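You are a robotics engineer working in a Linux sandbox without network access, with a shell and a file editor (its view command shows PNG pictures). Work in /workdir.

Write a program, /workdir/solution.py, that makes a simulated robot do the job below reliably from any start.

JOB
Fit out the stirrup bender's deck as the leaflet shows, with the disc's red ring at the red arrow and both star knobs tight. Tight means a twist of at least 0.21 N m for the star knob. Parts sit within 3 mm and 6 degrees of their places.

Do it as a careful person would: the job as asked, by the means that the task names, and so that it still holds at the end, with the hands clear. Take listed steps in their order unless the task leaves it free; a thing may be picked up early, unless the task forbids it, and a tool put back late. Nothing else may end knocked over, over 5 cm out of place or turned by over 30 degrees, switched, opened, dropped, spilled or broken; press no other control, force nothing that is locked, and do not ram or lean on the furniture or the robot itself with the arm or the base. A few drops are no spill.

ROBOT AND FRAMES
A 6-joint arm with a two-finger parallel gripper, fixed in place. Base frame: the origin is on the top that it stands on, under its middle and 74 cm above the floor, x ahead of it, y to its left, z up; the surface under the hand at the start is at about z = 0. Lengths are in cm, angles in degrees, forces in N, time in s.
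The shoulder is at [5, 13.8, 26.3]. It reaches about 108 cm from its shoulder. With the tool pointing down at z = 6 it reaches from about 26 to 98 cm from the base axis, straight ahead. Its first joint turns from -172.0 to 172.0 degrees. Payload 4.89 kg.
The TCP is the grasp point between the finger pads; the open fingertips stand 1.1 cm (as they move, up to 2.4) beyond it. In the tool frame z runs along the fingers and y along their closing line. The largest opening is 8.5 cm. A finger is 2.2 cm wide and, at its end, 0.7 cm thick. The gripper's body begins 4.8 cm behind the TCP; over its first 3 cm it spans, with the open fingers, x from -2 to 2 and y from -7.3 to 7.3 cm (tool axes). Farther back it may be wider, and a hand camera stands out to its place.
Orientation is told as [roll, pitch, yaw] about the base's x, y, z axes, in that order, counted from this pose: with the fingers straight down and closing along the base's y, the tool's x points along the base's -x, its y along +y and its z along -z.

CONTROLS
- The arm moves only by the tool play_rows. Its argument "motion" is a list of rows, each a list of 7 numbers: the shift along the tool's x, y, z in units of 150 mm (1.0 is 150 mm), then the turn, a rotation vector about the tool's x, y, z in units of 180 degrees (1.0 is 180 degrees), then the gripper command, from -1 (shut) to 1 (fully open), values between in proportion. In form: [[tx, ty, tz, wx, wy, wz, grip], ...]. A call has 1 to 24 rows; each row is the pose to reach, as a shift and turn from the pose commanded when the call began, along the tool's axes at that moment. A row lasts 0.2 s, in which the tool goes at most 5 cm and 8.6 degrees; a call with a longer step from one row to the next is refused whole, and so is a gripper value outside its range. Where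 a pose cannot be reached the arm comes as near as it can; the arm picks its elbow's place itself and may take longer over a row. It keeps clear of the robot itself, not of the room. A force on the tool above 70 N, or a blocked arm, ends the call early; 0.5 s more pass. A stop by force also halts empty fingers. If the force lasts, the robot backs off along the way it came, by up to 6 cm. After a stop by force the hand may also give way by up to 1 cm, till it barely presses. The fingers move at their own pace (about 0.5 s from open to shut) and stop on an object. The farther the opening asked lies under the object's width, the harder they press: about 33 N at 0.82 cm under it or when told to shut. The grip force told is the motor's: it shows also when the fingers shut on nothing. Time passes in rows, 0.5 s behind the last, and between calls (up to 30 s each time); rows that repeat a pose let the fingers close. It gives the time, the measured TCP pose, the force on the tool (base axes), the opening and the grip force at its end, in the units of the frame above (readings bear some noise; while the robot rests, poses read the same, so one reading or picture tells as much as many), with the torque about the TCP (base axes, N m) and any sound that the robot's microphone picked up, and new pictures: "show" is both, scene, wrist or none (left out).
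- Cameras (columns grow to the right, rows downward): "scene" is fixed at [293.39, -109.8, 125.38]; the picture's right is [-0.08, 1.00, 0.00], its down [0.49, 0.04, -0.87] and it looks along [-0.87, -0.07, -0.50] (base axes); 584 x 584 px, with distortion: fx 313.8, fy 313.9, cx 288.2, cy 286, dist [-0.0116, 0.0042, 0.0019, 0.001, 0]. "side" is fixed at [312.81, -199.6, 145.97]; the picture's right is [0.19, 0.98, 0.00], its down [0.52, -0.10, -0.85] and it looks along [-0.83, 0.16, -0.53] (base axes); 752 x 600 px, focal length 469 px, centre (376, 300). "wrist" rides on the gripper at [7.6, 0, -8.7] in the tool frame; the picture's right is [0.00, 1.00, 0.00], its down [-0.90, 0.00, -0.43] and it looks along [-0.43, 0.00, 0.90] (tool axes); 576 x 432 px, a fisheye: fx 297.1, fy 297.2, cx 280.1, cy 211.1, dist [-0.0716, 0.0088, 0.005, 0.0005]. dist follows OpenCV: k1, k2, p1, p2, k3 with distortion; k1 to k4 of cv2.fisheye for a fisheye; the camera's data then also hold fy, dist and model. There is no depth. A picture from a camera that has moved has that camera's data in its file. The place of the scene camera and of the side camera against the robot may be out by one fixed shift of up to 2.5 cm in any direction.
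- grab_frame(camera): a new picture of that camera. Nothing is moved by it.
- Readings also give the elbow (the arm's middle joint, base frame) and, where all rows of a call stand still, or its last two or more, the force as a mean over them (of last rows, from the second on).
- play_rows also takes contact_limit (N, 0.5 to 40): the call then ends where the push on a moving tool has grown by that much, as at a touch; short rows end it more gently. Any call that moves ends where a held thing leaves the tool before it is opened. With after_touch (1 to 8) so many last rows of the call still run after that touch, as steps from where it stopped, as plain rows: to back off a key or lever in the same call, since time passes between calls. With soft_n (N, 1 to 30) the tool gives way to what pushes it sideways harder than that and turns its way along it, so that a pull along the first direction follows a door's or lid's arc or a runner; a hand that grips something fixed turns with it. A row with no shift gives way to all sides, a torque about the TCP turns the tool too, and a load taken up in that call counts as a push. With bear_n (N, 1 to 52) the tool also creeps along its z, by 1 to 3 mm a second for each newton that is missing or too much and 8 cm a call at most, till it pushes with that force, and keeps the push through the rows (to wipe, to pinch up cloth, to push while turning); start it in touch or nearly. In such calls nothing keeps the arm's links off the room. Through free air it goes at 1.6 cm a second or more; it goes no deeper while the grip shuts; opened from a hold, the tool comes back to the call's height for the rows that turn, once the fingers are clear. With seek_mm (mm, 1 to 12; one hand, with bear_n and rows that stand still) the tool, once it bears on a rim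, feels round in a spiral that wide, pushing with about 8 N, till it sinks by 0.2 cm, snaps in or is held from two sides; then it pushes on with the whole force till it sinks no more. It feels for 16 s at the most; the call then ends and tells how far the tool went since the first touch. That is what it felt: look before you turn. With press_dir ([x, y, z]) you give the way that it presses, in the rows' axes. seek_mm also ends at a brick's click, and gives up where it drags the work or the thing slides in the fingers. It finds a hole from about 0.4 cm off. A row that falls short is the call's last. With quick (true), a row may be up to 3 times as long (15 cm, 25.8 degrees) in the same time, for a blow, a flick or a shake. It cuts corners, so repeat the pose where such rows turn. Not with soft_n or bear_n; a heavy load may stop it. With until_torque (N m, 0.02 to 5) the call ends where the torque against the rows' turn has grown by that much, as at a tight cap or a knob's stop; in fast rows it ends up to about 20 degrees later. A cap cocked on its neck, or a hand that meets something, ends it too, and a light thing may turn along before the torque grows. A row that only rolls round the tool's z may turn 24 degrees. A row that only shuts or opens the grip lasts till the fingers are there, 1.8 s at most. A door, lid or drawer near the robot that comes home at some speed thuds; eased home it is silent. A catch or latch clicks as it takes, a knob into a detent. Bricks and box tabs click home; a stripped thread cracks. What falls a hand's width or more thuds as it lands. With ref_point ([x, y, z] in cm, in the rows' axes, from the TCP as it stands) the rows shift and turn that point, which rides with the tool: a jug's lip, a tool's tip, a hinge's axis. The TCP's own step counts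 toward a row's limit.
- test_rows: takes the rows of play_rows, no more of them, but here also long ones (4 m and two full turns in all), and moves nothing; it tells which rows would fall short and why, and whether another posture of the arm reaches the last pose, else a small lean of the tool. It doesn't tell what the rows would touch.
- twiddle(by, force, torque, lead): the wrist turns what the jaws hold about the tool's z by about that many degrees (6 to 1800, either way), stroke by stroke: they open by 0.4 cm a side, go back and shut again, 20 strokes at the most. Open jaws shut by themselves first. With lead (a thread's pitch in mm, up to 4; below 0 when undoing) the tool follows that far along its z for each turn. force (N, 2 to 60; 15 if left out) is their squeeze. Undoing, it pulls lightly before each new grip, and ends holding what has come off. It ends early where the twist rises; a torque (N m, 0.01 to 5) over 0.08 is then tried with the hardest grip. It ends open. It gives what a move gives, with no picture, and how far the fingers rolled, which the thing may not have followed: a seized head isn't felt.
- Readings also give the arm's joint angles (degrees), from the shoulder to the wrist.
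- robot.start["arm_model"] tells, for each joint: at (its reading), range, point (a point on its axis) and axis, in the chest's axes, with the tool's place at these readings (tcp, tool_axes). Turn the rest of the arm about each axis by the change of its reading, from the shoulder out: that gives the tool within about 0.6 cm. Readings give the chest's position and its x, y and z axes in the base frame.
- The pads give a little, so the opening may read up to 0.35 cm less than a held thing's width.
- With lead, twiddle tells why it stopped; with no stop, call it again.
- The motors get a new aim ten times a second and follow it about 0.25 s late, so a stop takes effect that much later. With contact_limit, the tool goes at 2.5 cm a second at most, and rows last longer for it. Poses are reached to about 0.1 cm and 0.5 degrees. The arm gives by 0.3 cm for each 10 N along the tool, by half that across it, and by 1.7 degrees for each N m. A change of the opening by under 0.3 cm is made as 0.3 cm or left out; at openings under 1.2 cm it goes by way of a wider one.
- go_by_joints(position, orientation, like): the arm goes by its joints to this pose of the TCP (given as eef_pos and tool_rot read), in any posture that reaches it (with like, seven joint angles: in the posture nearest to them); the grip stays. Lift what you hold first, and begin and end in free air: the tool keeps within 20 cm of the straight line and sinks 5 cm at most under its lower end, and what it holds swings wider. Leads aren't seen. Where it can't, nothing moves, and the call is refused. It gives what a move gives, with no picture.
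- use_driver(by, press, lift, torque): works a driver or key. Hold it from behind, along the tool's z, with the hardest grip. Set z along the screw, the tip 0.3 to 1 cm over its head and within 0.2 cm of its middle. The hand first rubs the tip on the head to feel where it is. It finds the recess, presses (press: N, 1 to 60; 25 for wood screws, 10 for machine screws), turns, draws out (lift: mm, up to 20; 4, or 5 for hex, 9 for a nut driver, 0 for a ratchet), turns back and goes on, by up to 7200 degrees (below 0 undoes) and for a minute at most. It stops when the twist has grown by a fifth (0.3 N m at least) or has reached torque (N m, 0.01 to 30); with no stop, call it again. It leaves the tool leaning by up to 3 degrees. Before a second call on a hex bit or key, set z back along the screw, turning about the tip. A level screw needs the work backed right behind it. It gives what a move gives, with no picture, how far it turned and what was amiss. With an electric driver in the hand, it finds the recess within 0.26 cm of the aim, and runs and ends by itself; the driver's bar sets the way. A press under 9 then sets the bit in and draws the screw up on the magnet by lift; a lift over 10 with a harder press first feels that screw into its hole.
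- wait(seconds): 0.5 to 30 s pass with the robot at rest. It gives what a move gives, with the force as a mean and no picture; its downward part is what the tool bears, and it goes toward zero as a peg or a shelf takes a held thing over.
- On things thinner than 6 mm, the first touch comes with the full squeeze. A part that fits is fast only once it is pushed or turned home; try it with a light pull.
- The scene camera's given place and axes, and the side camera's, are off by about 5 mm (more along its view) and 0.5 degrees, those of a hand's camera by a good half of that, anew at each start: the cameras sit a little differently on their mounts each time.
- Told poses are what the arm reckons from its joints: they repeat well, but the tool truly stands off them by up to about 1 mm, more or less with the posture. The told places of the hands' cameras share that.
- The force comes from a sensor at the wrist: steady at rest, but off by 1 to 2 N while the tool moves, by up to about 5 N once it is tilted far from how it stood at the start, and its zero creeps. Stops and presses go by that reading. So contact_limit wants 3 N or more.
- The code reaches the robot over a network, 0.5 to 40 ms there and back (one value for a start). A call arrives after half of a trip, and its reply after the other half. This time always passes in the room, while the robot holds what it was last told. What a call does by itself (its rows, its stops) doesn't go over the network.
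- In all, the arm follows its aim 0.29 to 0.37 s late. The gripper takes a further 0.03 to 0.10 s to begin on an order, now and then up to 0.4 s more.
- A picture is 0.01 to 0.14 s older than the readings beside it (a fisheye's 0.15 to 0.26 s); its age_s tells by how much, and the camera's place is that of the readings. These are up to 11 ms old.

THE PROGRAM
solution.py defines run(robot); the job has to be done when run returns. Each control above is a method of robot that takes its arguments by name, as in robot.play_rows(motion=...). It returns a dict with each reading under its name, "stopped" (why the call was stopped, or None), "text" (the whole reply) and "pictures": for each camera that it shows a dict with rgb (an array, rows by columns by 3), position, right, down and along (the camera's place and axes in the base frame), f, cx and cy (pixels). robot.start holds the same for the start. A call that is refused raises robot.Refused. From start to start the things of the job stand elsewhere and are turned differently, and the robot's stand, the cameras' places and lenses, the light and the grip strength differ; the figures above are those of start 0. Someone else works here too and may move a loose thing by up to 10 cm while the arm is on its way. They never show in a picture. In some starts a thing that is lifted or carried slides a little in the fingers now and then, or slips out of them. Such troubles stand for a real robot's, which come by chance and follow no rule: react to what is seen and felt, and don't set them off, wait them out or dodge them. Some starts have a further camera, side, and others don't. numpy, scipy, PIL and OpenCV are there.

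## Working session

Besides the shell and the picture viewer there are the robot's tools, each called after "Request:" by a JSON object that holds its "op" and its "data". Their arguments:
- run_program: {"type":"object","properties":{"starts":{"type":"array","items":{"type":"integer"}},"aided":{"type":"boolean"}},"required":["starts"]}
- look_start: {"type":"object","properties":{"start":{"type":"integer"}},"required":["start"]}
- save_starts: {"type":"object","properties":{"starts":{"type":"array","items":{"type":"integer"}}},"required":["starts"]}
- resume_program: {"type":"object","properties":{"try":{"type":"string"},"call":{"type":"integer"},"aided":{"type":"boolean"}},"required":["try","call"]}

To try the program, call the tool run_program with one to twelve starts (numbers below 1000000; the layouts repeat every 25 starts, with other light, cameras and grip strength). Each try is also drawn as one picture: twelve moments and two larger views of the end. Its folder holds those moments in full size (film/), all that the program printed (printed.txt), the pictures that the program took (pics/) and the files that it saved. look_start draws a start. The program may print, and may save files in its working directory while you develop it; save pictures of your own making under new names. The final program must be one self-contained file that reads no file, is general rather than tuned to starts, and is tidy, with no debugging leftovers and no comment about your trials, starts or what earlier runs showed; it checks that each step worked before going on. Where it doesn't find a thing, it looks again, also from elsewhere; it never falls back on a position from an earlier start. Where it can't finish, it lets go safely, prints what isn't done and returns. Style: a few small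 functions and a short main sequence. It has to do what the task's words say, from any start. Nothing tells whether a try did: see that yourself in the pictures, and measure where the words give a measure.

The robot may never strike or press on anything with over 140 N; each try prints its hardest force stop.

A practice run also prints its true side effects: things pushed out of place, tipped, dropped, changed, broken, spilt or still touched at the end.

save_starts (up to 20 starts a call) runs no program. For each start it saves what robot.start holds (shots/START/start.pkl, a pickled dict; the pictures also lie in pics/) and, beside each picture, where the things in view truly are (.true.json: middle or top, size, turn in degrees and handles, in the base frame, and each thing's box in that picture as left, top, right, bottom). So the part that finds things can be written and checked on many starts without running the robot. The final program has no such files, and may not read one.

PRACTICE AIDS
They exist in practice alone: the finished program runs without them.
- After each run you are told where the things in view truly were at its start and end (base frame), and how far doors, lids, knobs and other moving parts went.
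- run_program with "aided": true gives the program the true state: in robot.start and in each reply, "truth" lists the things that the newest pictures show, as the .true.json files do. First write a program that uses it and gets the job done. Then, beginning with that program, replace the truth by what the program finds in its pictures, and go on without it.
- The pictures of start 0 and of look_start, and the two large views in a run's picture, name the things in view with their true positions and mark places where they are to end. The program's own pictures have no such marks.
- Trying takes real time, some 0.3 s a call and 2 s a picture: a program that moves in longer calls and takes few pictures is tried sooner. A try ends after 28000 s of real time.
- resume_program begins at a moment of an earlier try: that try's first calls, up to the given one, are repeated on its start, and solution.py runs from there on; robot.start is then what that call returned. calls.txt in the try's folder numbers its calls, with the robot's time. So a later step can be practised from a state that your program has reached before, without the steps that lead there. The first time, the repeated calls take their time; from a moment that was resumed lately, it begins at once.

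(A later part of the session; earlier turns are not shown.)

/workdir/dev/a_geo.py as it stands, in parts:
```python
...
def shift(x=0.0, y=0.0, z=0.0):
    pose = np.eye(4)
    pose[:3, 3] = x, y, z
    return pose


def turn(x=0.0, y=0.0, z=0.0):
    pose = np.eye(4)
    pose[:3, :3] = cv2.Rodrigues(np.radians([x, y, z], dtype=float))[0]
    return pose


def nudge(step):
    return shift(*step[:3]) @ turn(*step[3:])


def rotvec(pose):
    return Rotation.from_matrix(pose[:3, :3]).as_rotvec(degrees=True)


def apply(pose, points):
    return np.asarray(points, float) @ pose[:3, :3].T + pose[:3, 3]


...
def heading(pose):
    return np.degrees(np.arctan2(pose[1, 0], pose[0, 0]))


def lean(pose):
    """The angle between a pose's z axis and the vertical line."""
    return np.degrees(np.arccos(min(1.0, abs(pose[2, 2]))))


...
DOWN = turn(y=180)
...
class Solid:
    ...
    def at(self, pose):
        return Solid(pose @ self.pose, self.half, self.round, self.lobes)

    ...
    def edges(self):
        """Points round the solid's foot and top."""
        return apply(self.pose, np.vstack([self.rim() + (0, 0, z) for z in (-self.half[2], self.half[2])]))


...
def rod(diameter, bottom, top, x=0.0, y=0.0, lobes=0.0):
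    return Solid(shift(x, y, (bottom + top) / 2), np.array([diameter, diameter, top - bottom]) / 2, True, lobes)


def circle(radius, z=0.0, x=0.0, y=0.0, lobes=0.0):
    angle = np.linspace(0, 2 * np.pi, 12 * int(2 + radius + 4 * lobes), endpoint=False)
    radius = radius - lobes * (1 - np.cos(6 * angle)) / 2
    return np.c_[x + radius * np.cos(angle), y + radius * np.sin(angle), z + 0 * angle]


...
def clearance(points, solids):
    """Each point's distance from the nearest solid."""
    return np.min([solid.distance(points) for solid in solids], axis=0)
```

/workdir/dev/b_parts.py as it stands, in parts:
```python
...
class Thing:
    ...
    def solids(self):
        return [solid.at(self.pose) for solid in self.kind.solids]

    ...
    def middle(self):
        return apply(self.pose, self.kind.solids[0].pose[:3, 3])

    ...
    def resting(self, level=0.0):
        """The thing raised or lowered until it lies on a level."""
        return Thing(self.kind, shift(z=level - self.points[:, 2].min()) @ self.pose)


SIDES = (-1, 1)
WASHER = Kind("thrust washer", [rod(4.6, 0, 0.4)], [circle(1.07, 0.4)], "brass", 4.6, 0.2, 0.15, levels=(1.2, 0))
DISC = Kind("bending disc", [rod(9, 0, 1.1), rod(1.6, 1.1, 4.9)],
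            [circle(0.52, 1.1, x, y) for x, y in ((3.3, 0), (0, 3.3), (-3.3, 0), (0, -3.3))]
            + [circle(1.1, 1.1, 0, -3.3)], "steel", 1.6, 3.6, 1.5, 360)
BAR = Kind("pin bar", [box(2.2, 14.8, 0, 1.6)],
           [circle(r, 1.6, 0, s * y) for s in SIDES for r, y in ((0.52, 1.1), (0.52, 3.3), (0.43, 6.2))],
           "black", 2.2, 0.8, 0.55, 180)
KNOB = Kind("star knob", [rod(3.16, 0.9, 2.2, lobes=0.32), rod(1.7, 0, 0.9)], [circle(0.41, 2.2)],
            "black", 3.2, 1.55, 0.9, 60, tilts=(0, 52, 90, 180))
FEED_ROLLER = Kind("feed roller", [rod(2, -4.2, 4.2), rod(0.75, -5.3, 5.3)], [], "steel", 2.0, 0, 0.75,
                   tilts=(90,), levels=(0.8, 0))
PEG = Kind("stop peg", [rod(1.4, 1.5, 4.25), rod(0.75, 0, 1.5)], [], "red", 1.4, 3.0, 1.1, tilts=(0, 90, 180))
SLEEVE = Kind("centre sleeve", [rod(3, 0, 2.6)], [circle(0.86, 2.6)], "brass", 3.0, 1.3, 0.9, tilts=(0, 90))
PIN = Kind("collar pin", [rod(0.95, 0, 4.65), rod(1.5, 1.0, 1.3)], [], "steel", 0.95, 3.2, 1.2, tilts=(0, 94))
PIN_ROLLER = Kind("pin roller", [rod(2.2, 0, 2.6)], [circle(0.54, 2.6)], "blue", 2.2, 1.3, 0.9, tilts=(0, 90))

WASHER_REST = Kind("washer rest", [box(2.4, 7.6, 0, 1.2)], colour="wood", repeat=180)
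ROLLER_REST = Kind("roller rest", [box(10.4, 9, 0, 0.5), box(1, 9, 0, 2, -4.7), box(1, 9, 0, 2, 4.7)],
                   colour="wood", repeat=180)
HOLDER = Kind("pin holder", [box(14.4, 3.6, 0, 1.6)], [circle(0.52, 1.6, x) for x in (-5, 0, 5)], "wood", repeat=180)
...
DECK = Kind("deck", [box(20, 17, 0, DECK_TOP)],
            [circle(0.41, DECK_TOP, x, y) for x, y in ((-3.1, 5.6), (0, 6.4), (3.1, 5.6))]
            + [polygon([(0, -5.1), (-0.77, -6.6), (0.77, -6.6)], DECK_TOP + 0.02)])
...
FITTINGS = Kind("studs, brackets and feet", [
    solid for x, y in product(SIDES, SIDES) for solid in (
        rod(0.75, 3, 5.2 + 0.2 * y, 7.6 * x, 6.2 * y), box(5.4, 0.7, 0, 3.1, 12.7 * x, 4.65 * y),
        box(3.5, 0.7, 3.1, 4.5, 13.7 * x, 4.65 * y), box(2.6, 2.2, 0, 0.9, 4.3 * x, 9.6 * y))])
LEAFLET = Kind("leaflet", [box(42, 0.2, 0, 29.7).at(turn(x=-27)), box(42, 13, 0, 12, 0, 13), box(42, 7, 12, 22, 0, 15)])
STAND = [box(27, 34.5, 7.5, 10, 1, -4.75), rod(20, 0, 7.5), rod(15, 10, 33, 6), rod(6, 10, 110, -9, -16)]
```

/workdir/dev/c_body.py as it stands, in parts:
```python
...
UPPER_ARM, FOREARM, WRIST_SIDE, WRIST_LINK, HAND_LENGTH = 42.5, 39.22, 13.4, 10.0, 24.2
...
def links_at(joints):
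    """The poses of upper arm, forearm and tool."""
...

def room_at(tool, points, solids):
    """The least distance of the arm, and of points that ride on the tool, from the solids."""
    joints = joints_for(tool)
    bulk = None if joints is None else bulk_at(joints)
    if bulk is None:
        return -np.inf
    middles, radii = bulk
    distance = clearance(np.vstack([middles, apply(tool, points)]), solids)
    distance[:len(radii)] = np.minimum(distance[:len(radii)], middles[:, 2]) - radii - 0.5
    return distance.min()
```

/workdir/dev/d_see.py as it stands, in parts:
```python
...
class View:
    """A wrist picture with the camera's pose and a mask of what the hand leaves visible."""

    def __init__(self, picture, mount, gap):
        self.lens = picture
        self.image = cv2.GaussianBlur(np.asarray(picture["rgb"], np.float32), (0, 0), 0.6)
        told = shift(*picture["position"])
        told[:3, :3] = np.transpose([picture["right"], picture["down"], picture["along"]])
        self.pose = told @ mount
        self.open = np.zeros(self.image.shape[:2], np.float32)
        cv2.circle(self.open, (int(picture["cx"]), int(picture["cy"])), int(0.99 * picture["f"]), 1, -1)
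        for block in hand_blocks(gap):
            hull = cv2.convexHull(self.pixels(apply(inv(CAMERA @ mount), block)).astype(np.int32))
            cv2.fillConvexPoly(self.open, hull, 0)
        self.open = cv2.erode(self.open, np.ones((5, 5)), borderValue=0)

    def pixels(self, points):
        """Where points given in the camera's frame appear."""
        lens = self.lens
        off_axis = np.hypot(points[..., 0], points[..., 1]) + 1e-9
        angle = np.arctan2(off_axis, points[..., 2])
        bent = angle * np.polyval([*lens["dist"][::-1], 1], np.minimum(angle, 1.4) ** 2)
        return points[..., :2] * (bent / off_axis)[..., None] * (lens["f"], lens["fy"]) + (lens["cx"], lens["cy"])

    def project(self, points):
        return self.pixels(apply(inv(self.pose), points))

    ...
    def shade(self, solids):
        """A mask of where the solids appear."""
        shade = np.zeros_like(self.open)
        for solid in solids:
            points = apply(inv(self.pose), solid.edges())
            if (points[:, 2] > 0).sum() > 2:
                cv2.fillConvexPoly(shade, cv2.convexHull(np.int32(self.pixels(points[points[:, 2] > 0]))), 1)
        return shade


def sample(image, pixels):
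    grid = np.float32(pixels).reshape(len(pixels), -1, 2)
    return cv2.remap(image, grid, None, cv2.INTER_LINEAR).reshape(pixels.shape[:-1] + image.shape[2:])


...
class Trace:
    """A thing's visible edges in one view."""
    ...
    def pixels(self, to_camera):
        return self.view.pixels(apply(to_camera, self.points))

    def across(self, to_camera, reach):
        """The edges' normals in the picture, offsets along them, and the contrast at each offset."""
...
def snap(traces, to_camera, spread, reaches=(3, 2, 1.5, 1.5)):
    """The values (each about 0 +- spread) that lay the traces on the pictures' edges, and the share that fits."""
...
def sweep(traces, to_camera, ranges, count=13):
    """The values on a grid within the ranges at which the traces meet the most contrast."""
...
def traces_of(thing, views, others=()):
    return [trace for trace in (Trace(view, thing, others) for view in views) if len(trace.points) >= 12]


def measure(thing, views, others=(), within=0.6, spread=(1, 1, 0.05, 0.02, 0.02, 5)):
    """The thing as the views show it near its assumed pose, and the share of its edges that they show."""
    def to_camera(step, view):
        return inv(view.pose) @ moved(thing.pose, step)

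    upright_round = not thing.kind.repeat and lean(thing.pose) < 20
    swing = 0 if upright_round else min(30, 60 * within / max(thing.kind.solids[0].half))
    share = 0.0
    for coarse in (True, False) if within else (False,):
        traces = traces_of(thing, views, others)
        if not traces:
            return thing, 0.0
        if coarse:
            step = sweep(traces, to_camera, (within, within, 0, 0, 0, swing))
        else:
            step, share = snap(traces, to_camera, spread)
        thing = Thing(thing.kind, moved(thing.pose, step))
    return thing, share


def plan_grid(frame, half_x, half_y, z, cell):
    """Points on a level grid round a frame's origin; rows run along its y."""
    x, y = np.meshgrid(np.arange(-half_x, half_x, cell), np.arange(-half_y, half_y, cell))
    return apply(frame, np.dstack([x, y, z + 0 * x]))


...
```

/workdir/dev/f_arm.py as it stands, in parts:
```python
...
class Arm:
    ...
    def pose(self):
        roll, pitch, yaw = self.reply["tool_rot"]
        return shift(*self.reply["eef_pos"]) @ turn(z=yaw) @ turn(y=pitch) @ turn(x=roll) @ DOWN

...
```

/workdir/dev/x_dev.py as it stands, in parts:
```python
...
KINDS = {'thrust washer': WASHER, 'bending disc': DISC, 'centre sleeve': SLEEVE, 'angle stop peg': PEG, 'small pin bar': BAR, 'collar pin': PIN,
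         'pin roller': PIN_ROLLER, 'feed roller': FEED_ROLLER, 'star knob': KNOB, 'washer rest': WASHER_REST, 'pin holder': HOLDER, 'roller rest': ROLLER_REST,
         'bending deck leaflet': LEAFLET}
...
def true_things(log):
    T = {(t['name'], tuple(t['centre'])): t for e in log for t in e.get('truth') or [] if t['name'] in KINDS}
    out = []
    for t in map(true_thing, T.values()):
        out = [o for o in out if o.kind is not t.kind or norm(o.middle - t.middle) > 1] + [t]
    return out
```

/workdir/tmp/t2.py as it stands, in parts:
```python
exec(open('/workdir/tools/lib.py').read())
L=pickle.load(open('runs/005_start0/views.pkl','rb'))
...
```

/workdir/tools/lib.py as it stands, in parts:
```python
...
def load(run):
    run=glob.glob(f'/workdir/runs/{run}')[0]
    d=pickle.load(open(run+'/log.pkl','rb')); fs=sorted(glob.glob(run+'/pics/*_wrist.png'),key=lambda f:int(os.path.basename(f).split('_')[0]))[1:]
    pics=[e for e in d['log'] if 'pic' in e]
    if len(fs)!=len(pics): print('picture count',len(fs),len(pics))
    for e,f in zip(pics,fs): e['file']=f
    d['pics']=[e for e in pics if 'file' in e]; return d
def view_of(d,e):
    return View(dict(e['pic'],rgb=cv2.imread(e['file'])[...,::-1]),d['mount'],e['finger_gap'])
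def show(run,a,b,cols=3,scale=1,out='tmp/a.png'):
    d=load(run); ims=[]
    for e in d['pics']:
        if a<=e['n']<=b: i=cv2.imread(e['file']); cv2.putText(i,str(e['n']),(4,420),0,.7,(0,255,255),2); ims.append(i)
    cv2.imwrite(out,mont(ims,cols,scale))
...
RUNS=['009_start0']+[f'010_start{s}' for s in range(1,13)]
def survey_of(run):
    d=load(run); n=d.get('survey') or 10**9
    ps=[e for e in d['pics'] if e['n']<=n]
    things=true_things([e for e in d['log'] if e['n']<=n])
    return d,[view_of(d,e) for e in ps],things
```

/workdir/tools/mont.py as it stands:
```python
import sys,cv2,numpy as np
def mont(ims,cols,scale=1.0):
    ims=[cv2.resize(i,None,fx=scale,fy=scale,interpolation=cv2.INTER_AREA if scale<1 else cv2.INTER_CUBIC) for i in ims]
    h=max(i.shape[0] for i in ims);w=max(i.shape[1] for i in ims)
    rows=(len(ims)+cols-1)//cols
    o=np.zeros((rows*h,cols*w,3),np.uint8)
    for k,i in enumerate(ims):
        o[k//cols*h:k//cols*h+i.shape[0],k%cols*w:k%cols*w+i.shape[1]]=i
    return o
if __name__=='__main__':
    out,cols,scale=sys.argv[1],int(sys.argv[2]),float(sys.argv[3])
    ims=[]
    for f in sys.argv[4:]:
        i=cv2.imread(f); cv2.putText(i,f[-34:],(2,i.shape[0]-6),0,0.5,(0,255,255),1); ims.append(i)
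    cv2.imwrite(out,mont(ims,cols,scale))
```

View /workdir/tmp/a.png

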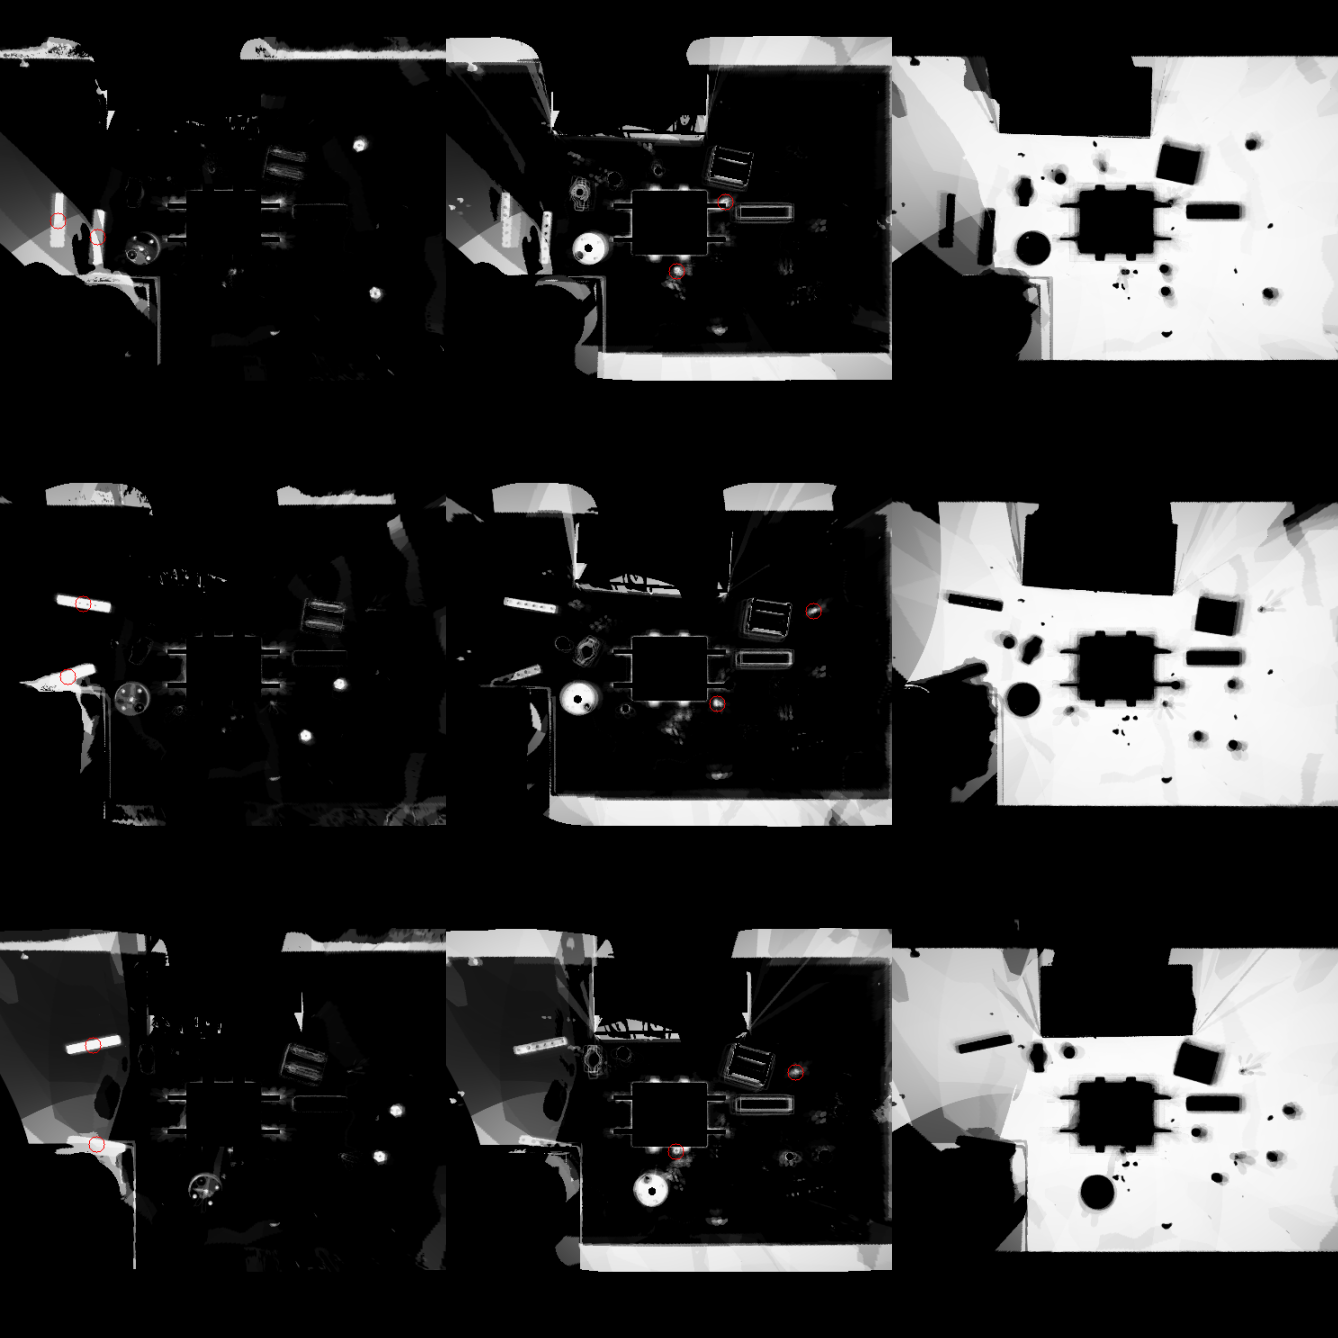

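```bash
cd /workdir && python3 - <<'E'
s=open('dev/d_see.py').read()
s=s.replace('''    """A wrist picture with the camera's pose and a mask of what the hand leaves visible."""

    def __init__(self, picture, mount, gap):''','''    """A wrist picture with the camera's pose and a mask of what the hand and tall things leave visible."""

    def __init__(self, picture, mount, gap, screens=()):''')
s=s.replace('''        self.open = cv2.erode(self.open, np.ones((5, 5)), borderValue=0)''','''        self.open = cv2.erode(self.open * (1 - self.shade(screens)), np.ones((5, 5)), borderValue=0)''')
s=s.replace('''            points = apply(inv(self.pose), solid.edges())
            if (points[:, 2] > 0).sum() > 2:
                cv2.fillConvexPoly(shade, cv2.convexHull(np.int32(self.pixels(points[points[:, 2] > 0]))), 1)
''','''            rings = np.linspace(*np.split(apply(inv(self.pose), solid.edges()), 2), 2 + int(solid.half[2] / 3))
            for points in map(np.vstack, zip(rings, rings[1:])):
                if (points[:, 2] > 0).sum() > 2:
                    cv2.fillConvexPoly(shade, cv2.convexHull(np.int32(self.pixels(points[points[:, 2] > 0]))), 1)
''')
open('dev/d_see.py','w').write(s)
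s=open('dev/c_body.py').read()
s=s.replace('''def room_at(''','''def arm_solids(joints):
    """Shoulder, upper arm and forearm."""
    upper, fore, _ = links_at(joints)
    return [rod(14, -21, 7).at(upper @ turn(x=90)), rod(12, -7, UPPER_ARM + 6, 0, 13.8).at(upper),
            rod(10, -6, FOREARM - 8).at(fore)]


def room_at(''')
open('dev/c_body.py','w').write(s)
s=open('tools/lib.py').read()
s=s.replace('''def view_of(d,e):
    return View(dict(e['pic'],rgb=cv2.imread(e['file'])[...,::-1]),d['mount'],e['finger_gap'])''','''def view_of(d,e,screens=None):
    return View(dict(e['pic'],rgb=cv2.imread(e['file'])[...,::-1]),d['mount'],e['finger_gap'],[] if screens is None else screens+STAND[:3]+arm_solids(np.delete(e['joint angles'],2)))''')
s=s.replace('''    return d,[view_of(d,e) for e in ps],things''','''    sheet=[t for t in things if t.kind is LEAFLET][0].solids[:1] if sheet else []
    return d,[view_of(d,e,sheet) for e in ps],things''').replace('def survey_of(run):','def survey_of(run,sheet=True):')
open('tools/lib.py','w').write(s)
E
cat > dev/e_find.py <<'E'
# ---------------------------------------------------------------- searching

MESH = 0.25


def cover(views, colour, grid, others=()):
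    """For each point, the share of the views that show a colour there; steep views count most."""
    yes, votes = 0.0, 0.05
    for view in views:
        mask, way = view.mask(colour), grid - view.pose[:3, 3]
        trust = view.open * np.maximum(mask, 1 - 0.7 * view.shade(others))
        shown, weight = np.moveaxis(sample(np.dstack([mask * trust, trust]), view.project(grid)), -1, 0)
        steepness = (abs(way[..., 2]) / norm(way, axis=-1)) ** 3
        yes, votes = yes + shown * steepness, votes + weight * steepness
    return np.float32(yes / votes)


def nearest(views, point, count=4):
    """The views that show a point from closest by."""
    seeing = [view for view in views if sample(view.open, view.project(point[None]))[0] > 0.99]
    return sorted(seeing, key=lambda view: norm((view.pose[:3, 3] - point) * (1, 1, 0.6)))[:count]


class Area:
    """A stretch of the bench and the views that show it."""

    def __init__(self, views, frame, half_x, half_y):
        self.views, self.frame, self.grid = views, frame, plan_grid(frame, half_x, half_y, 0, MESH)
        self.bare = np.uint8(cover(views, "bench", self.grid) > 0.5)
        self.bench = np.zeros_like(self.bare)
        cv2.fillConvexPoly(self.bench, cv2.convexHull(cv2.findNonZero(cv2.erode(self.bare, np.ones((13, 13))))), 1)

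    def likely_places(self, kind, tilt, level, others, count):
        """Where a thing's cross-section, in any of its turns, best matches the map of its colour."""
        turns = range(0, 180, 6) if tilt or kind.repeat == 180 else [0]
        shapes = [Thing(kind, self.frame @ turn(z=angle) @ turn(y=tilt)).resting(level) for angle in turns]
        height = min(shapes[0].middle[2], level + 2.4)
        grid = self.grid + (0, 0, height)
        free = np.minimum(clearance(grid, others), clearance(self.grid + (0, 0, level + 0.35), others)) > 0.15
        section = cover(self.views, kind.colour, grid, others) * free
        reach = np.ceil(norm((shapes[0].points - shapes[0].middle)[:, :2], axis=1).max() + 1)
        best, which = np.zeros_like(section), np.zeros(section.shape, int)
        for k, shape in enumerate(shapes):
            patch = plan_grid(shift(*shape.middle[:2]) @ turn(z=heading(self.frame)), reach, reach, height, MESH)
            gap = clearance(patch, shape.solids)
            inside, outside = gap < 0, (gap > 0.3) & (gap < 0.9)
            match = cv2.filter2D(section, -1, np.float32(inside / inside.sum() - outside / outside.sum()))
            which[match > best], best = k, np.maximum(best, match * self.bench * free)
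        for _ in range(count):
            peak = np.unravel_index(best.argmax(), best.shape)
            if best[peak] > 0.15:
                shape = shapes[which[peak]]
                yield Thing(kind, shift(*(grid[peak] - shape.middle)[:2]) @ shape.pose), best[peak]
                best[norm(grid - grid[peak], axis=2) < min(reach, 2.5)] = 0


E
cat > tools/t_find.py <<'E'
exec(open('/workdir/tools/lib.py').read())
KS=eval(os.environ.get('KS','(DISC,BAR,FEED_ROLLER,WASHER,SLEEVE,KNOB,PEG,PIN_ROLLER,HOLDER,ROLLER_REST,WASHER_REST,PIN)'))
ORDER=[DISC,BAR,FEED_ROLLER,WASHER,SLEEVE,KNOB,PEG,PIN_ROLLER,HOLDER,ROLLER_REST,WASHER_REST,PIN]
for r in sys.argv[1:] or RUNS:
    d,views,things=survey_of(r); D=d['deck']; t0=time.time()
    leaf=[t for t in things if t.kind is LEAFLET][0]
    base=STAND+Thing(DECK,D).solids+Thing(FITTINGS,D).solids+leaf.solids
    out=[]; area=Area(views,D@shift(0,5),62,37)
    for kind in KS:
        others=base+[s for t in things if t.kind in ORDER[:ORDER.index(kind)] for s in t.solids]
        T=[t for t in things if t.kind is kind]; good=[]; bad=[(0,0,0,0,0)]
        for i,(th,m) in enumerate(area.likely_places(kind,kind.tilts[0],kind.levels[0],others,len(T)+5)):
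            th2,share=measure(th,nearest(views,th.middle),others)
            err=min(norm(th2.middle-t.middle) for t in T)
            if err<0.5: good.append(f'{m*100:.0f}/{share*100:.0f}'+(f'#{i}' if i>=len(T) else '')+(f'({err:.1f})' if err>.25 else ''))
            else: bad.append((m*share,m,share,err,apply(inv(D),th2.middle)[:2].round()))
        b=max(bad)
        out.append(kind.name.split()[-1][:4]+' '+' '.join(good)+(' MISS' if len(good)<len(T) else '')+f' ~{b[1]*100:.0f}/{b[2]*100:.0f}'+(f'({b[3]:.1f})' if 0<b[3]<4 else f'{b[4]}'))
    print(r[9:],round(time.time()-t0),'|'.join(out),flush=True)
E
cat > tools/par.sh <<'E'
#!/bin/bash
# run a test script on all logged runs, on both cores
cd /workdir; export OMP_NUM_THREADS=1 OPENBLAS_NUM_THREADS=1
S=$1; shift; R=(${@:-009_start0 010_start1 010_start2 010_start3 010_start4 010_start5 010_start6 010_start7 010_start8 010_start9 010_start10 010_start11 010_start12 008_start17})
H=$(( (${#R[@]}+1)/2 ))
python3 $S ${R[@]:0:$H} > tmp/o1.txt 2>&1 &
python3 $S ${R[@]:$H} > tmp/o2.txt 2>&1
wait; cat tmp/o1.txt tmp/o2.txt
E
chmod +x tools/par.sh; KS='(BAR,PIN)' tools/par.sh tools/t_find.py
```

```text
0 4 bar 75/74 74/85 ~57/52(2.2)|pin  MISS ~62/40[-60.   3.]
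1 4 bar 80/85 67/75 ~59/50(2.2)|pin 54/57#3 MISS ~58/25[-21.  35.]
2 4 bar 74/81 65/85 ~56/48(2.2)|pin  MISS ~66/63[-39. -16.]
3 4 bar 89/70 70/76 ~69/40(2.2)|pin  MISS ~65/45[-60.   3.]
4 4 bar 74/82 68/91 ~63/51(2.2)|pin  MISS ~76/30[-61.   3.]
5 4 bar 80/59 56/75#3 ~65/41(2.1)|pin  MISS ~68/49[-25.  26.]
6 4 bar 87/83 86/77 ~70/49(2.1)|pin 52/64#4 MISS ~56/41[-20.  27.]
7 4 bar 78/81 65/60 ~64/50(2.1)|pin  MISS ~71/46[-60.   3.]
8 4 bar 60/85 55/93#2 ~45/50(2.2)|pin  MISS ~82/32[-32.  35.]
9 4 bar 87/65 53/69#5 ~71/40(2.2)|pin 48/62#6 MISS ~69/37[-60.   3.]
10 4 bar 84/82 81/83 ~64/54(2.2)|pin  MISS ~82/51[-39. -16.]
11 4 bar 80/77 66/82 ~60/46(2.2)|pin  MISS ~63/48[28. 41.]
12 4 bar 79/80 65/67 ~59/47(2.2)|pin  MISS ~67/48[-60.   3.]
17 4 bar 83/69 44/70#5 ~64/41(2.2)|pin  MISS ~79/24[-61.   3.]
```

```bash
cd /workdir && python3 - <<'E'
s=open('dev/e_find.py').read()
s=s.replace("yes, votes = 0.0, 0.05","yes, votes = 0.0, 0.5")
s=s.replace('''        section = cover(self.views, kind.colour, grid, others) * free
''','''        rises = (-1.1, 0, 1.1, 2.1) if kind is PIN and not tilt else (0,)
        section = np.mean([cover(self.views, kind.colour, grid + (0, 0, rise), others) for rise in rises], 0) * free
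''')
s=s.replace("best[norm(grid - grid[peak], axis=2) < min(reach, 2.5)] = 0","best[clearance(grid, guess.solids) < 0.6] = 0")
s=s.replace("yield Thing(kind, shift(*(grid[peak] - shape.middle)[:2]) @ shape.pose), best[peak]","guess = Thing(kind, shift(*(grid[peak] - shape.middle)[:2]) @ shape.pose)\n                yield guess, best[peak]")
open('dev/e_find.py','w').write(s)
E
KS='(BAR,PIN)' tools/par.sh tools/t_find.py
```

```text
0 6 bar 64/85 59/74 ~24/31[-42.  16.]|pin 40/61#4 MISS ~48/25[-11.   4.]
1 6 bar 69/85 58/75 ~25/20[-29. -10.]|pin 52/58 35/56#4 ~46/20[-11.   4.]
2 6 bar 63/81 55/85 ~23/30[-45.  -7.]|pin 47/61 38/60#3 ~42/63[-39. -16.]
3 6 bar 82/70 60/76 ~33/25[-13.  18.]|pin 59/47 44/53#2 ~34/40[-25.  34.]
4 5 bar 61/82 57/91 ~26/33[-35. -10.]|pin 55/66 49/56 ~46/22[-11.   4.]
5 5 bar 66/59 40/74 ~28/26[-46.  19.]|pin 63/51 55/54 ~40/42[16. 25.]
6 5 bar 74/77 73/83 ~33/28[-41.  15.]|pin 52/63 39/68#3 ~48/25[-11.   4.]
7 5 bar 65/81 49/60 ~29/32[-25.  17.]|pin 55/51 54/52 ~37/34[12.  5.]
8 6 bar 40/93 36/85 ~36/27[-34. -16.]|pin 47/76#2 41/62#3 ~39/34[-32.  35.]
9 6 bar 68/65 43/67 32/46#2(0.3) ~32/23[-28.  23.]|pin 53/62 51/58 ~35/27[-13.   4.]
10 6 bar 74/83 71/82 ~29/30[-15.  21.]|pin 53/57 42/69#2 ~46/55[-39. -17.]
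11 5 bar 64/77 52/82 ~26/29[-32.  10.]|pin 54/61 42/70#2 ~49/19[-11.   4.]
12 5 bar 67/80 46/67 ~24/28[-38.   8.]|pin 48/60 45/66 ~45/24[-11.   4.]
17 5 bar 69/69 MISS ~33/32(1.0)|pin 58/53 41/47#4 ~47/33(0.9)
```

```bash
cd /workdir && python3 - <<'E'
exec(open('/workdir/tools/lib.py').read())
d=load('010_start4'); D=d['deck']
views=[view_of(d,e) for e in d['pics'] if e['n']<=d['survey']]
F=Thing(FITTINGS,D); ims=[]
def crop2(view,thing,p,half,size=500,others=()):
    c=view.project(p[None])[0]; tr=Trace(view,thing,others); px=tr.pixels(inv(view.pose)@thing.pose); s=size/2/half
    M=np.array([[s,0,size/2-s*c[0]],[0,s,size/2-s*c[1]]])
    im=cv2.warpAffine(np.asarray(view.lens['rgb'])[...,::-1],M,(size,size),flags=cv2.INTER_CUBIC); im=np.uint8(255*(im/255)**.6)
    for q in (px-c)*s+size/2: cv2.circle(im,tuple(np.int32(q*16)),16,(255,0,255),-1,cv2.LINE_AA,4)
    return im
for p in ((-12.7,4.6,3),(12.7,-4.6,3)):
    p=apply(D,p)
    for v in nearest(views,p,3): ims.append(crop2(v,F,p,70,others=Thing(DECK,D).solids))
T=true_things([e for e in d['log'] if e['n']<=d['survey']]); R=[t for t in T if t.kind is ROLLER_REST][0]
for e in [e for e in d['pics'] if e.get('kind')=='feed roller' and e['tag'] in('top','low','lifted')][3:6]:
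    ims.append(crop2(view_of(d,e),R,R.middle,130))
cv2.imwrite('tmp/a.png',mont(ims,3,1))
E
```

```text
(no output)
```

View /workdir/tmp/a.png

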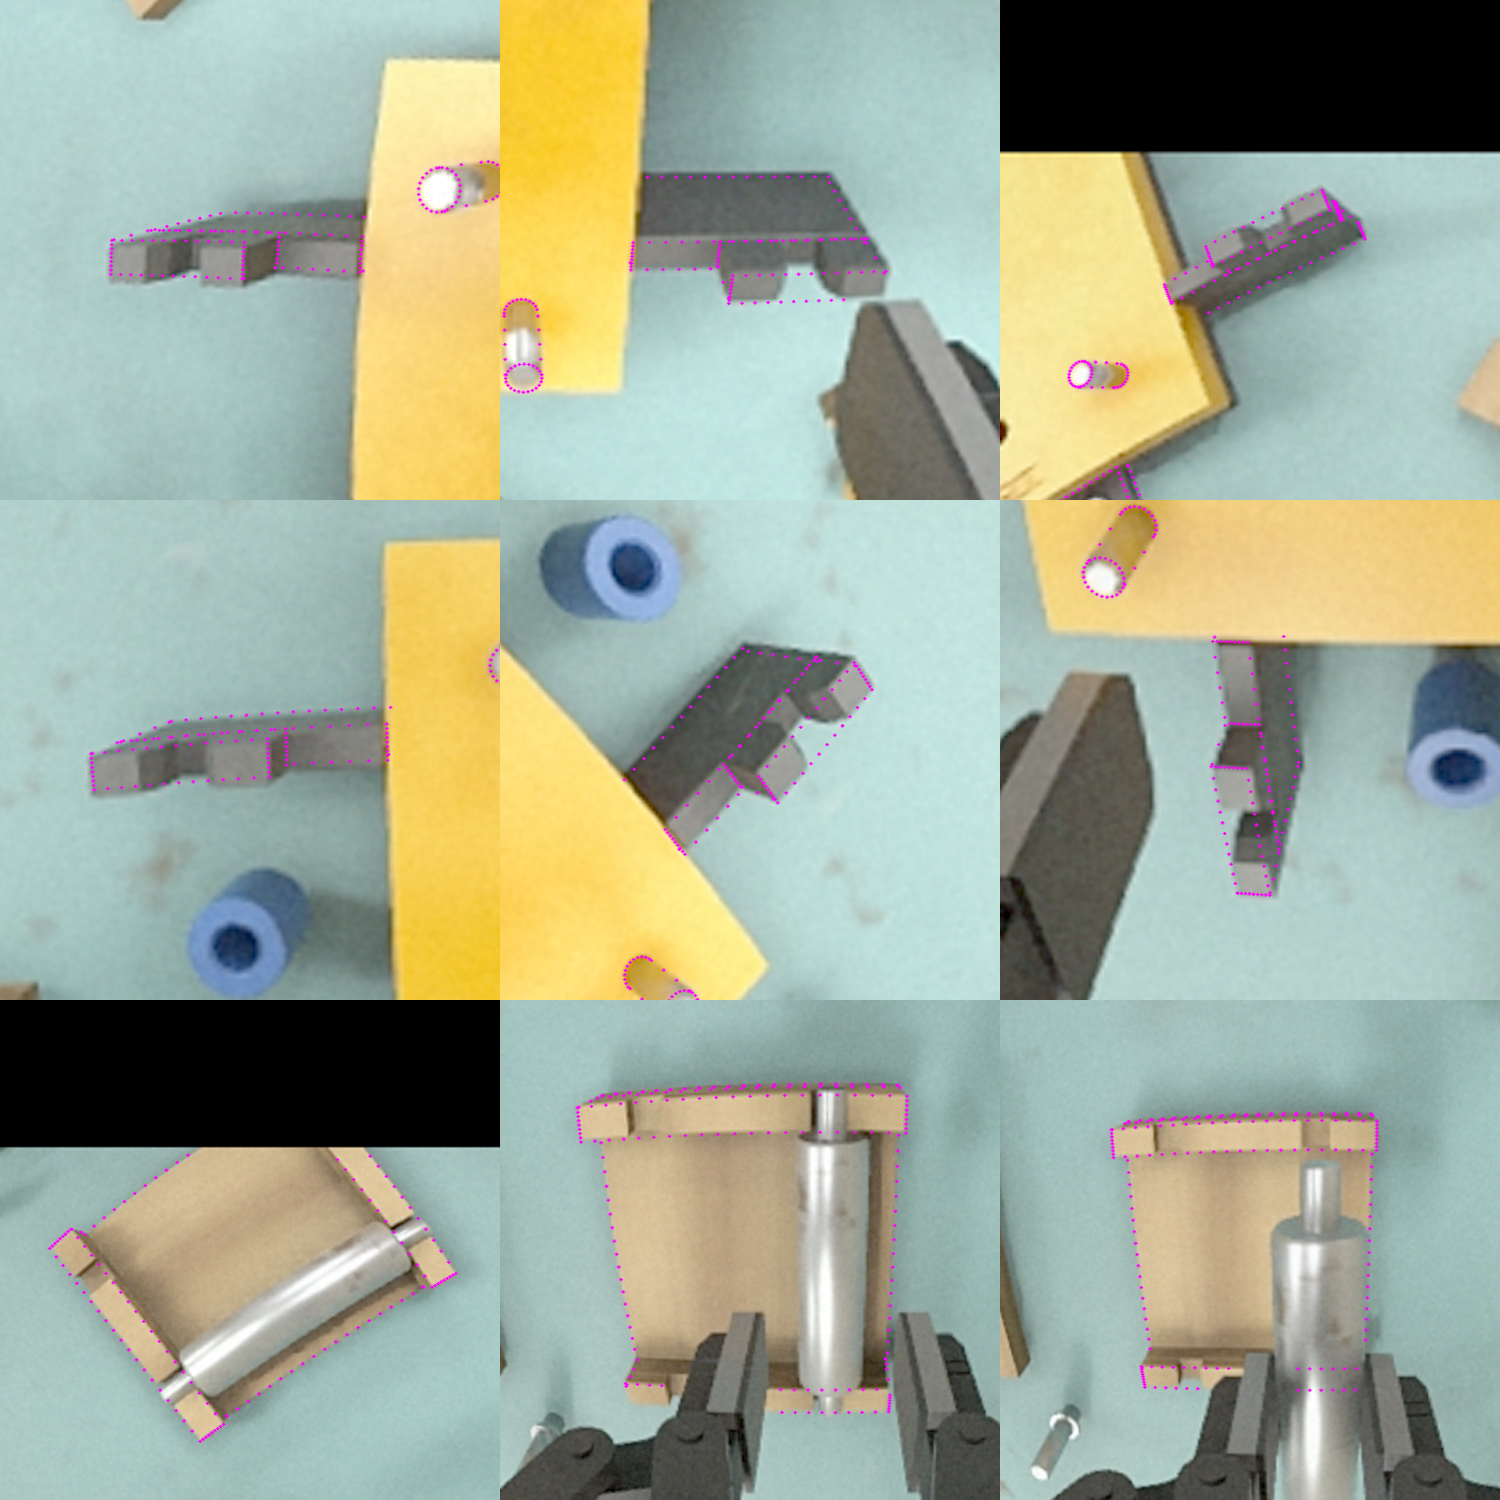

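```bash
cd /workdir && cat > tools/t_dims.py <<'E'
exec(open('/workdir/tools/lib.py').read())
from scipy.optimize import minimize
M={'feed roller':(FEED_ROLLER,[2,4.2,.75,5.3],lambda p:([rod(p[0],-p[1],p[1]),rod(p[2],-p[3],p[3])],[])),
 'collar pin':(PIN,[.95,4.65,1.5,1.0,1.3],lambda p:([rod(p[0],0,p[1]),rod(p[2],p[3],p[4])],[])),
 'stop peg':(PEG,[1.4,1.5,4.25,.75],lambda p:([rod(p[0],p[1],p[2]),rod(p[3],0,p[1])],[])),
 'pin roller':(PIN_ROLLER,[2.2,2.6,.54],lambda p:([rod(p[0],0,p[1])],[circle(p[2],p[1])])),
 'centre sleeve':(SLEEVE,[3,2.6,.86],lambda p:([rod(p[0],0,p[1])],[circle(p[2],p[1])])),
 'thrust washer':(WASHER,[4.6,.4,1.07],lambda p:([rod(p[0],0,p[1])],[circle(p[2],p[1])])),
 'star knob':(KNOB,[3.16,.9,2.2,.32,1.7,.41],lambda p:([rod(p[0],p[1],p[2],lobes=p[3]),rod(p[4],0,p[1])],[circle(p[5],p[2])])),
 'bending disc':(DISC,[9,1.1,1.6,4.9,.52,1.1,2.4,1.4],lambda p:([rod(p[0],0,p[1]),rod(p[2],p[7],p[3]),rod(p[6],p[1],p[7])],[circle(p[4],p[1],x,y) for x,y in ((3.3,0),(0,3.3),(-3.3,0),(0,-3.3))]+[circle(p[5],p[1],0,-3.3)]))}
for name in sys.argv[1:]:
    name=name.replace('_',' '); kind,p0,f=M[name]; cases=[]
    for r in RUNS[1:9]:
        d=load(r); ps=[e for e in d['pics'] if e.get('kind')==name][:3]
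        if [e['tag'] for e in ps]!=['top','low','around']: continue
        vs=[view_of(d,e) for e in ps]; th,s=measure(Thing(kind,ps[1]['pose']),vs,spread=(1,1,.01,.01,.01,5))
        if s>.35: cases.append([th,vs,s])
    def cost(p,refit=False):
        kind.solids,kind.marks=f(p); tot=[];sh=[]
        for c in cases:
            if refit: c[0],s=measure(c[0],c[1],within=0,spread=(1,1,.001,.01,.01,5)); sh.append(s)
            for tr in traces_of(c[0],c[1]):
                _,o,con=tr.across(inv(tr.view.pose)@c[0].pose,0.25); tot.append((con/(con+30)).mean())
        return np.mean(sh) if refit else np.mean(tot)
    p=np.array(p0,float); s0=cost(p,True)
    for it in range(2):
        for i in range(len(p)):
            ds=np.arange(-.16,.17,.04)/(it+1); p[i]+=ds[np.argmax([cost(p+dd*np.eye(len(p))[i]) for dd in ds])]
        s1=cost(p,True)
    print(name,len(cases),p0,p.round(2),round(s0,2),round(s1,2),flush=True)
E
tools/par.sh tools/t_dims.py feed_roller collar_pin stop_peg pin_roller centre_sleeve thrust_washer star_knob bending_disc
```

```text
feed roller 8 [2, 4.2, 0.75, 5.3] [1.96 4.12 0.51 5.32] 0.45 0.53
collar pin 8 [0.95, 4.65, 1.5, 1.0, 1.3] [0.73 4.69 1.54 0.82 1.34] 0.52 0.56
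stop peg 8 [1.4, 1.5, 4.25, 0.75] [1.4  1.44 4.13 0.73] 0.7 0.8
pin roller 7 [2.2, 2.6, 0.54] [2.16 2.54 0.52] 0.67 0.75
centre sleeve 7 [3, 2.6, 0.86] [2.96 2.5  0.84] 0.67 0.84
thrust washer 8 [4.6, 0.4, 1.07] [4.56 0.32 1.07] 0.67 0.78
star knob 7 [3.16, 0.9, 2.2, 0.32, 1.7, 0.41] [3.14 0.88 2.18 0.22 1.78 0.41] 0.77 0.73
bending disc 8 [9, 1.1, 1.6, 4.9, 0.52, 1.1, 2.4, 1.4] [9.   1.16 1.62 4.66 0.52 1.1  2.48 1.38] 0.77 0.79
```

```bash
cd /workdir && python3 - <<'E'
s=open('dev/b_parts.py').read()
s=s.replace("[rod(4.6, 0, 0.4)], [circle(1.07, 0.4)]","[rod(4.57, 0, 0.36)], [circle(1.07, 0.36)]")
s=s.replace("[rod(9, 0, 1.1), rod(1.6, 1.1, 4.9)]","[rod(9, 0, 1.15), rod(1.6, 1.4, 4.85), rod(2.45, 1.15, 1.4)]").replace("circle(0.52, 1.1, x, y) for x, y in ((3.3","circle(0.52, 1.15, x, y) for x, y in ((3.3").replace("circle(1.1, 1.1, 0, -3.3)","circle(1.1, 1.15, 0, -3.3)")
s=s.replace("[rod(2, -4.2, 4.2), rod(0.75, -5.3, 5.3)]","[rod(1.97, -4.13, 4.13), rod(0.72, -5.3, 5.3)]")
s=s.replace("[rod(1.4, 1.5, 4.25), rod(0.75, 0, 1.5)]","[rod(1.4, 1.5, 4.2), rod(0.75, 0, 1.5)]")
s=s.replace("[rod(3, 0, 2.6)], [circle(0.86, 2.6)]","[rod(2.97, 0, 2.55)], [circle(0.85, 2.55)]")
s=s.replace("[rod(2.2, 0, 2.6)], [circle(0.54, 2.6)]","[rod(2.17, 0, 2.55)], [circle(0.53, 2.55)]")
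open('dev/b_parts.py','w').write(s)
s=open('dev/d_see.py').read()
a=s.index('def measure('); b=s.index('def plan_grid(')
s=s[:a]+'''ON_LEVEL = (1, 1, 0.01, 0.02, 0.02, 5)


def measure(thing, views, others=(), within=0.6, spread=ON_LEVEL, frame=None):
    """The thing as the views show it near its assumed pose, and the share of its edges that they show.

    The spread tells how far it may be shifted along, and turned about, the axes of the frame.
    """
    def stepped(step):
        return frame @ nudge(step) @ inv(frame) @ thing.pose

    def to_camera(step, view):
        return inv(view.pose) @ stepped(step)

    frame = shift(*thing.middle) if frame is None else frame
    upright_round = not thing.kind.repeat and lean(thing.pose) < 20
    swing = 0 if upright_round else min(30, 60 * within / max(thing.kind.solids[0].half))
    share = 0.0
    for coarse in (True, False) if within else (False,):
        traces = traces_of(thing, views, others)
        if not traces:
            return thing, 0.0
        if coarse:
            step = sweep(traces, to_camera, (within, within, 0, 0, 0, swing))
        else:
            step, share = snap(traces, to_camera, spread)
        thing = Thing(thing.kind, stepped(step))
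    return thing, share


'''+s[b:]
open('dev/d_see.py','w').write(s)
E
cat > tools/t_hand.py <<'E'
exec(open('/workdir/tools/lib.py').read())
def tool_of(e):
    r,p,y=e['tool_rot']; return shift(*e['eef_pos'])@turn(z=y)@turn(y=p)@turn(x=r)@DOWN
out=[]
for r in sys.argv[1:]:
    if r[:3]!='010': continue
    d=load(r)
    for e in d['pics']:
        if e.get('tag') not in ('lifted','above'): continue
        kind=[k for k in KINDS.values() if k.name==e['kind']][0]; th=Thing(kind,e['pose']); v=view_of(d,e); tool=tool_of(e)
        T=sorted([t for t in e['truth'] if KINDS.get(t['name']) is kind],key=lambda t:norm(t['centre']-th.middle))
        if not T: continue
        size=T[0]['size']; c=apply(th.pose,(0,0,0 if kind is FEED_ROLLER else size[2]/2))
        frame=shift(*apply(th.pose,(0,0,kind.grip)))@turn(z=heading(tool@turn(z=90))-90)
        res=[]
        for drop in np.arange(0,kind.depth+1.1,0.25):
            g=Thing(kind,shift(z=-drop)@th.pose)
            res.append(measure(g,[v],within=0,spread=(.05,.05,.3,.2,2,.2),frame=frame))
        m,s=max(res,key=lambda p:p[1])
        cm=apply(m.pose@inv(th.pose),c); rot=rotvec(inv(frame)@m.pose@inv(th.pose)@frame)
        out.append((r,e['n'],e['tag'],kind.name,(T[0]['centre']-c)@frame[:3,:3],T[0]['tilt'],(cm-c)@frame[:3,:3],rot,s,res[0][1]))
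pickle.dump(out,open('tmp/hand_'+sys.argv[1]+'.pkl','wb'))
E
cat > tools/r_hand.py <<'E'
import pickle,glob,numpy as np
np.set_printoptions(suppress=True,precision=2,linewidth=170)
R=[x for f in glob.glob('/workdir/tmp/hand_*.pkl') for x in pickle.load(open(f,'rb'))]
for k in sorted({x[3] for x in R}):
  for tag in ('lifted','above'):
    X=[x for x in R if x[3]==k and x[2]==tag and abs(x[4][2])<.2]
    e=np.array([x[6]-x[4] for x in X]); p=np.array([x[7][1] for x in X]); s=np.array([x[8] for x in X])
    print(f'{k:14s}{tag:7s}',len(X),'bias',e.mean(0),'sd',e.std(0),'max',abs(e).max(0),'pivot',p.mean().round(1),p.std().round(1),'share',s.min().round(2),np.median(s).round(2))
for x in R:
    if abs(x[4][2])>=.2: print(x[0][4:],*x[1:6],'->',x[6],x[7].round(1),round(float(x[8]),2),round(float(x[9]),2))
E
rm -f tmp/hand_*; tools/par.sh tools/t_hand.py; python3 tools/r_hand.py
```

```text
bending disc  lifted  10 bias [-0.01 -0.01  0.01] sd [0.04 0.04 0.04] max [0.09 0.07 0.07] pivot -0.5 0.4 share 0.59 0.71
bending disc  above   10 bias [ 0.02 -0.    0.02] sd [0.03 0.05 0.04] max [0.09 0.07 0.08] pivot -0.4 0.4 share 0.5 0.76
centre sleeve lifted  11 bias [ 0.02 -0.01 -0.04] sd [0.06 0.03 0.06] max [0.14 0.06 0.18] pivot -0.9 0.4 share 0.55 0.77
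centre sleeve above   11 bias [ 0.   -0.02 -0.02] sd [0.06 0.03 0.1 ] max [0.11 0.06 0.18] pivot -0.6 0.5 share 0.6 0.67
collar pin    lifted  20 bias [-0.02 -0.01  0.05] sd [0.07 0.05 0.08] max [0.19 0.12 0.2 ] pivot -1.3 1.3 share 0.18 0.61
collar pin    above   20 bias [-0.03 -0.02 -0.03] sd [0.08 0.04 0.2 ] max [0.21 0.08 0.66] pivot -0.7 1.0 share 0.4 0.56
feed roller   lifted  20 bias [-0.02  0.01 -0.01] sd [0.1  0.04 0.14] max [0.26 0.08 0.32] pivot 0.9 1.0 share 0.3 0.46
feed roller   above   20 bias [-0.01 -0.   -0.01] sd [0.09 0.05 0.11] max [0.27 0.08 0.23] pivot 0.7 1.3 share 0.37 0.5
pin bar       lifted  19 bias [ 0.   -0.   -0.04] sd [0.04 0.05 0.03] max [0.09 0.1  0.11] pivot -0.0 0.2 share 0.66 0.78
pin bar       above   20 bias [ 0.   -0.01 -0.02] sd [0.05 0.05 0.04] max [0.1  0.11 0.11] pivot -0.2 0.7 share 0.71 0.8
pin roller    lifted  16 bias [ 0.01  0.01 -0.01] sd [0.05 0.03 0.05] max [0.09 0.05 0.12] pivot -0.6 0.7 share 0.52 0.69
pin roller    above   16 bias [ 0.03 -0.01 -0.03] sd [0.04 0.04 0.05] max [0.11 0.09 0.1 ] pivot -0.8 0.7 share 0.58 0.72
star knob     lifted  18 bias [ 0.03 -0.02 -0.04] sd [0.04 0.04 0.04] max [0.09 0.1  0.11] pivot 0.1 0.5 share 0.54 0.79
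star knob     above   18 bias [ 0.04 -0.01 -0.05] sd [0.04 0.04 0.03] max [0.11 0.09 0.12] pivot 0.0 0.5 share 0.43 0.76
stop peg      lifted  10 bias [ 0.01 -0.02 -0.07] sd [0.04 0.04 0.03] max [0.06 0.12 0.1 ] pivot -1.2 0.2 share 0.64 0.75
stop peg      above   10 bias [ 0.03 -0.02 -0.09] sd [0.02 0.04 0.05] max [0.07 0.1  0.19] pivot -0.8 0.3 share 0.57 0.63
thrust washer lifted  12 bias [ 0.02 -0.03 -0.04] sd [0.06 0.05 0.05] max [0.14 0.13 0.13] pivot 0.2 0.3 share 0.58 0.65
thrust washer above   11 bias [ 0.04 -0.01 -0.01] sd [0.04 0.03 0.05] max [0.09 0.06 0.09] pivot 0.3 0.4 share 0.56 0.65
start3 159 lifted pin bar [ 0.49  0.07 -2.32] 29 -> [ 0.11  0.   -1.77] [ 0.  -2.3 -0. ] 0.24 0.1
start4 124 lifted bending disc [-0.46  0.05 -1.41] 11 -> [ 0.01 -0.05 -2.12] [-0.1  0.3  0. ] 0.21 0.18
start4 128 above bending disc [-0.39 -0.01 -1.08] 5 -> [ 0.01  0.11 -2.5 ] [0.1 0.1 0. ] 0.22 0.13
start4 311 lifted stop peg [-0.02 -0.02 -0.74] 0 -> [ 0.02 -0.01 -0.82] [-0.  -0.9 -0. ] 0.76 0.26
start4 315 above stop peg [-0.04  0.04 -0.62] 0 -> [ 0.01 -0.01 -0.8 ] [ 0.   0.2 -0. ] 0.7 0.2
start8 263 lifted feed roller [-0.02  0.01 -0.24] 11 -> [-0.02 -0.02 -0.13] [-0.   1.4  0. ] 0.5 0.3
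start8 267 above feed roller [-0.01 -0.02 -0.32] 11 -> [ 0.01  0.04 -0.46] [ 0.  -1.1 -0. ] 0.46 0.44
start11 159 lifted pin bar [ 0.08 -0.03 -0.23] 3 -> [-0.01 -0.04 -0.21] [ 0.  -3.1 -0. ] 0.8 0.8
start11 371 lifted collar pin [ 0.02 -0.   -1.49] 1 -> [ 0.06 -0.09 -1.5 ] [-0.1 -1.6 -0. ] 0.67 0.32
start11 375 above collar pin [-0.05  0.02 -1.68] 1 -> [-0.02 -0.05 -1.62] [-0.   0.5 -0. ] 0.51 0.41
```

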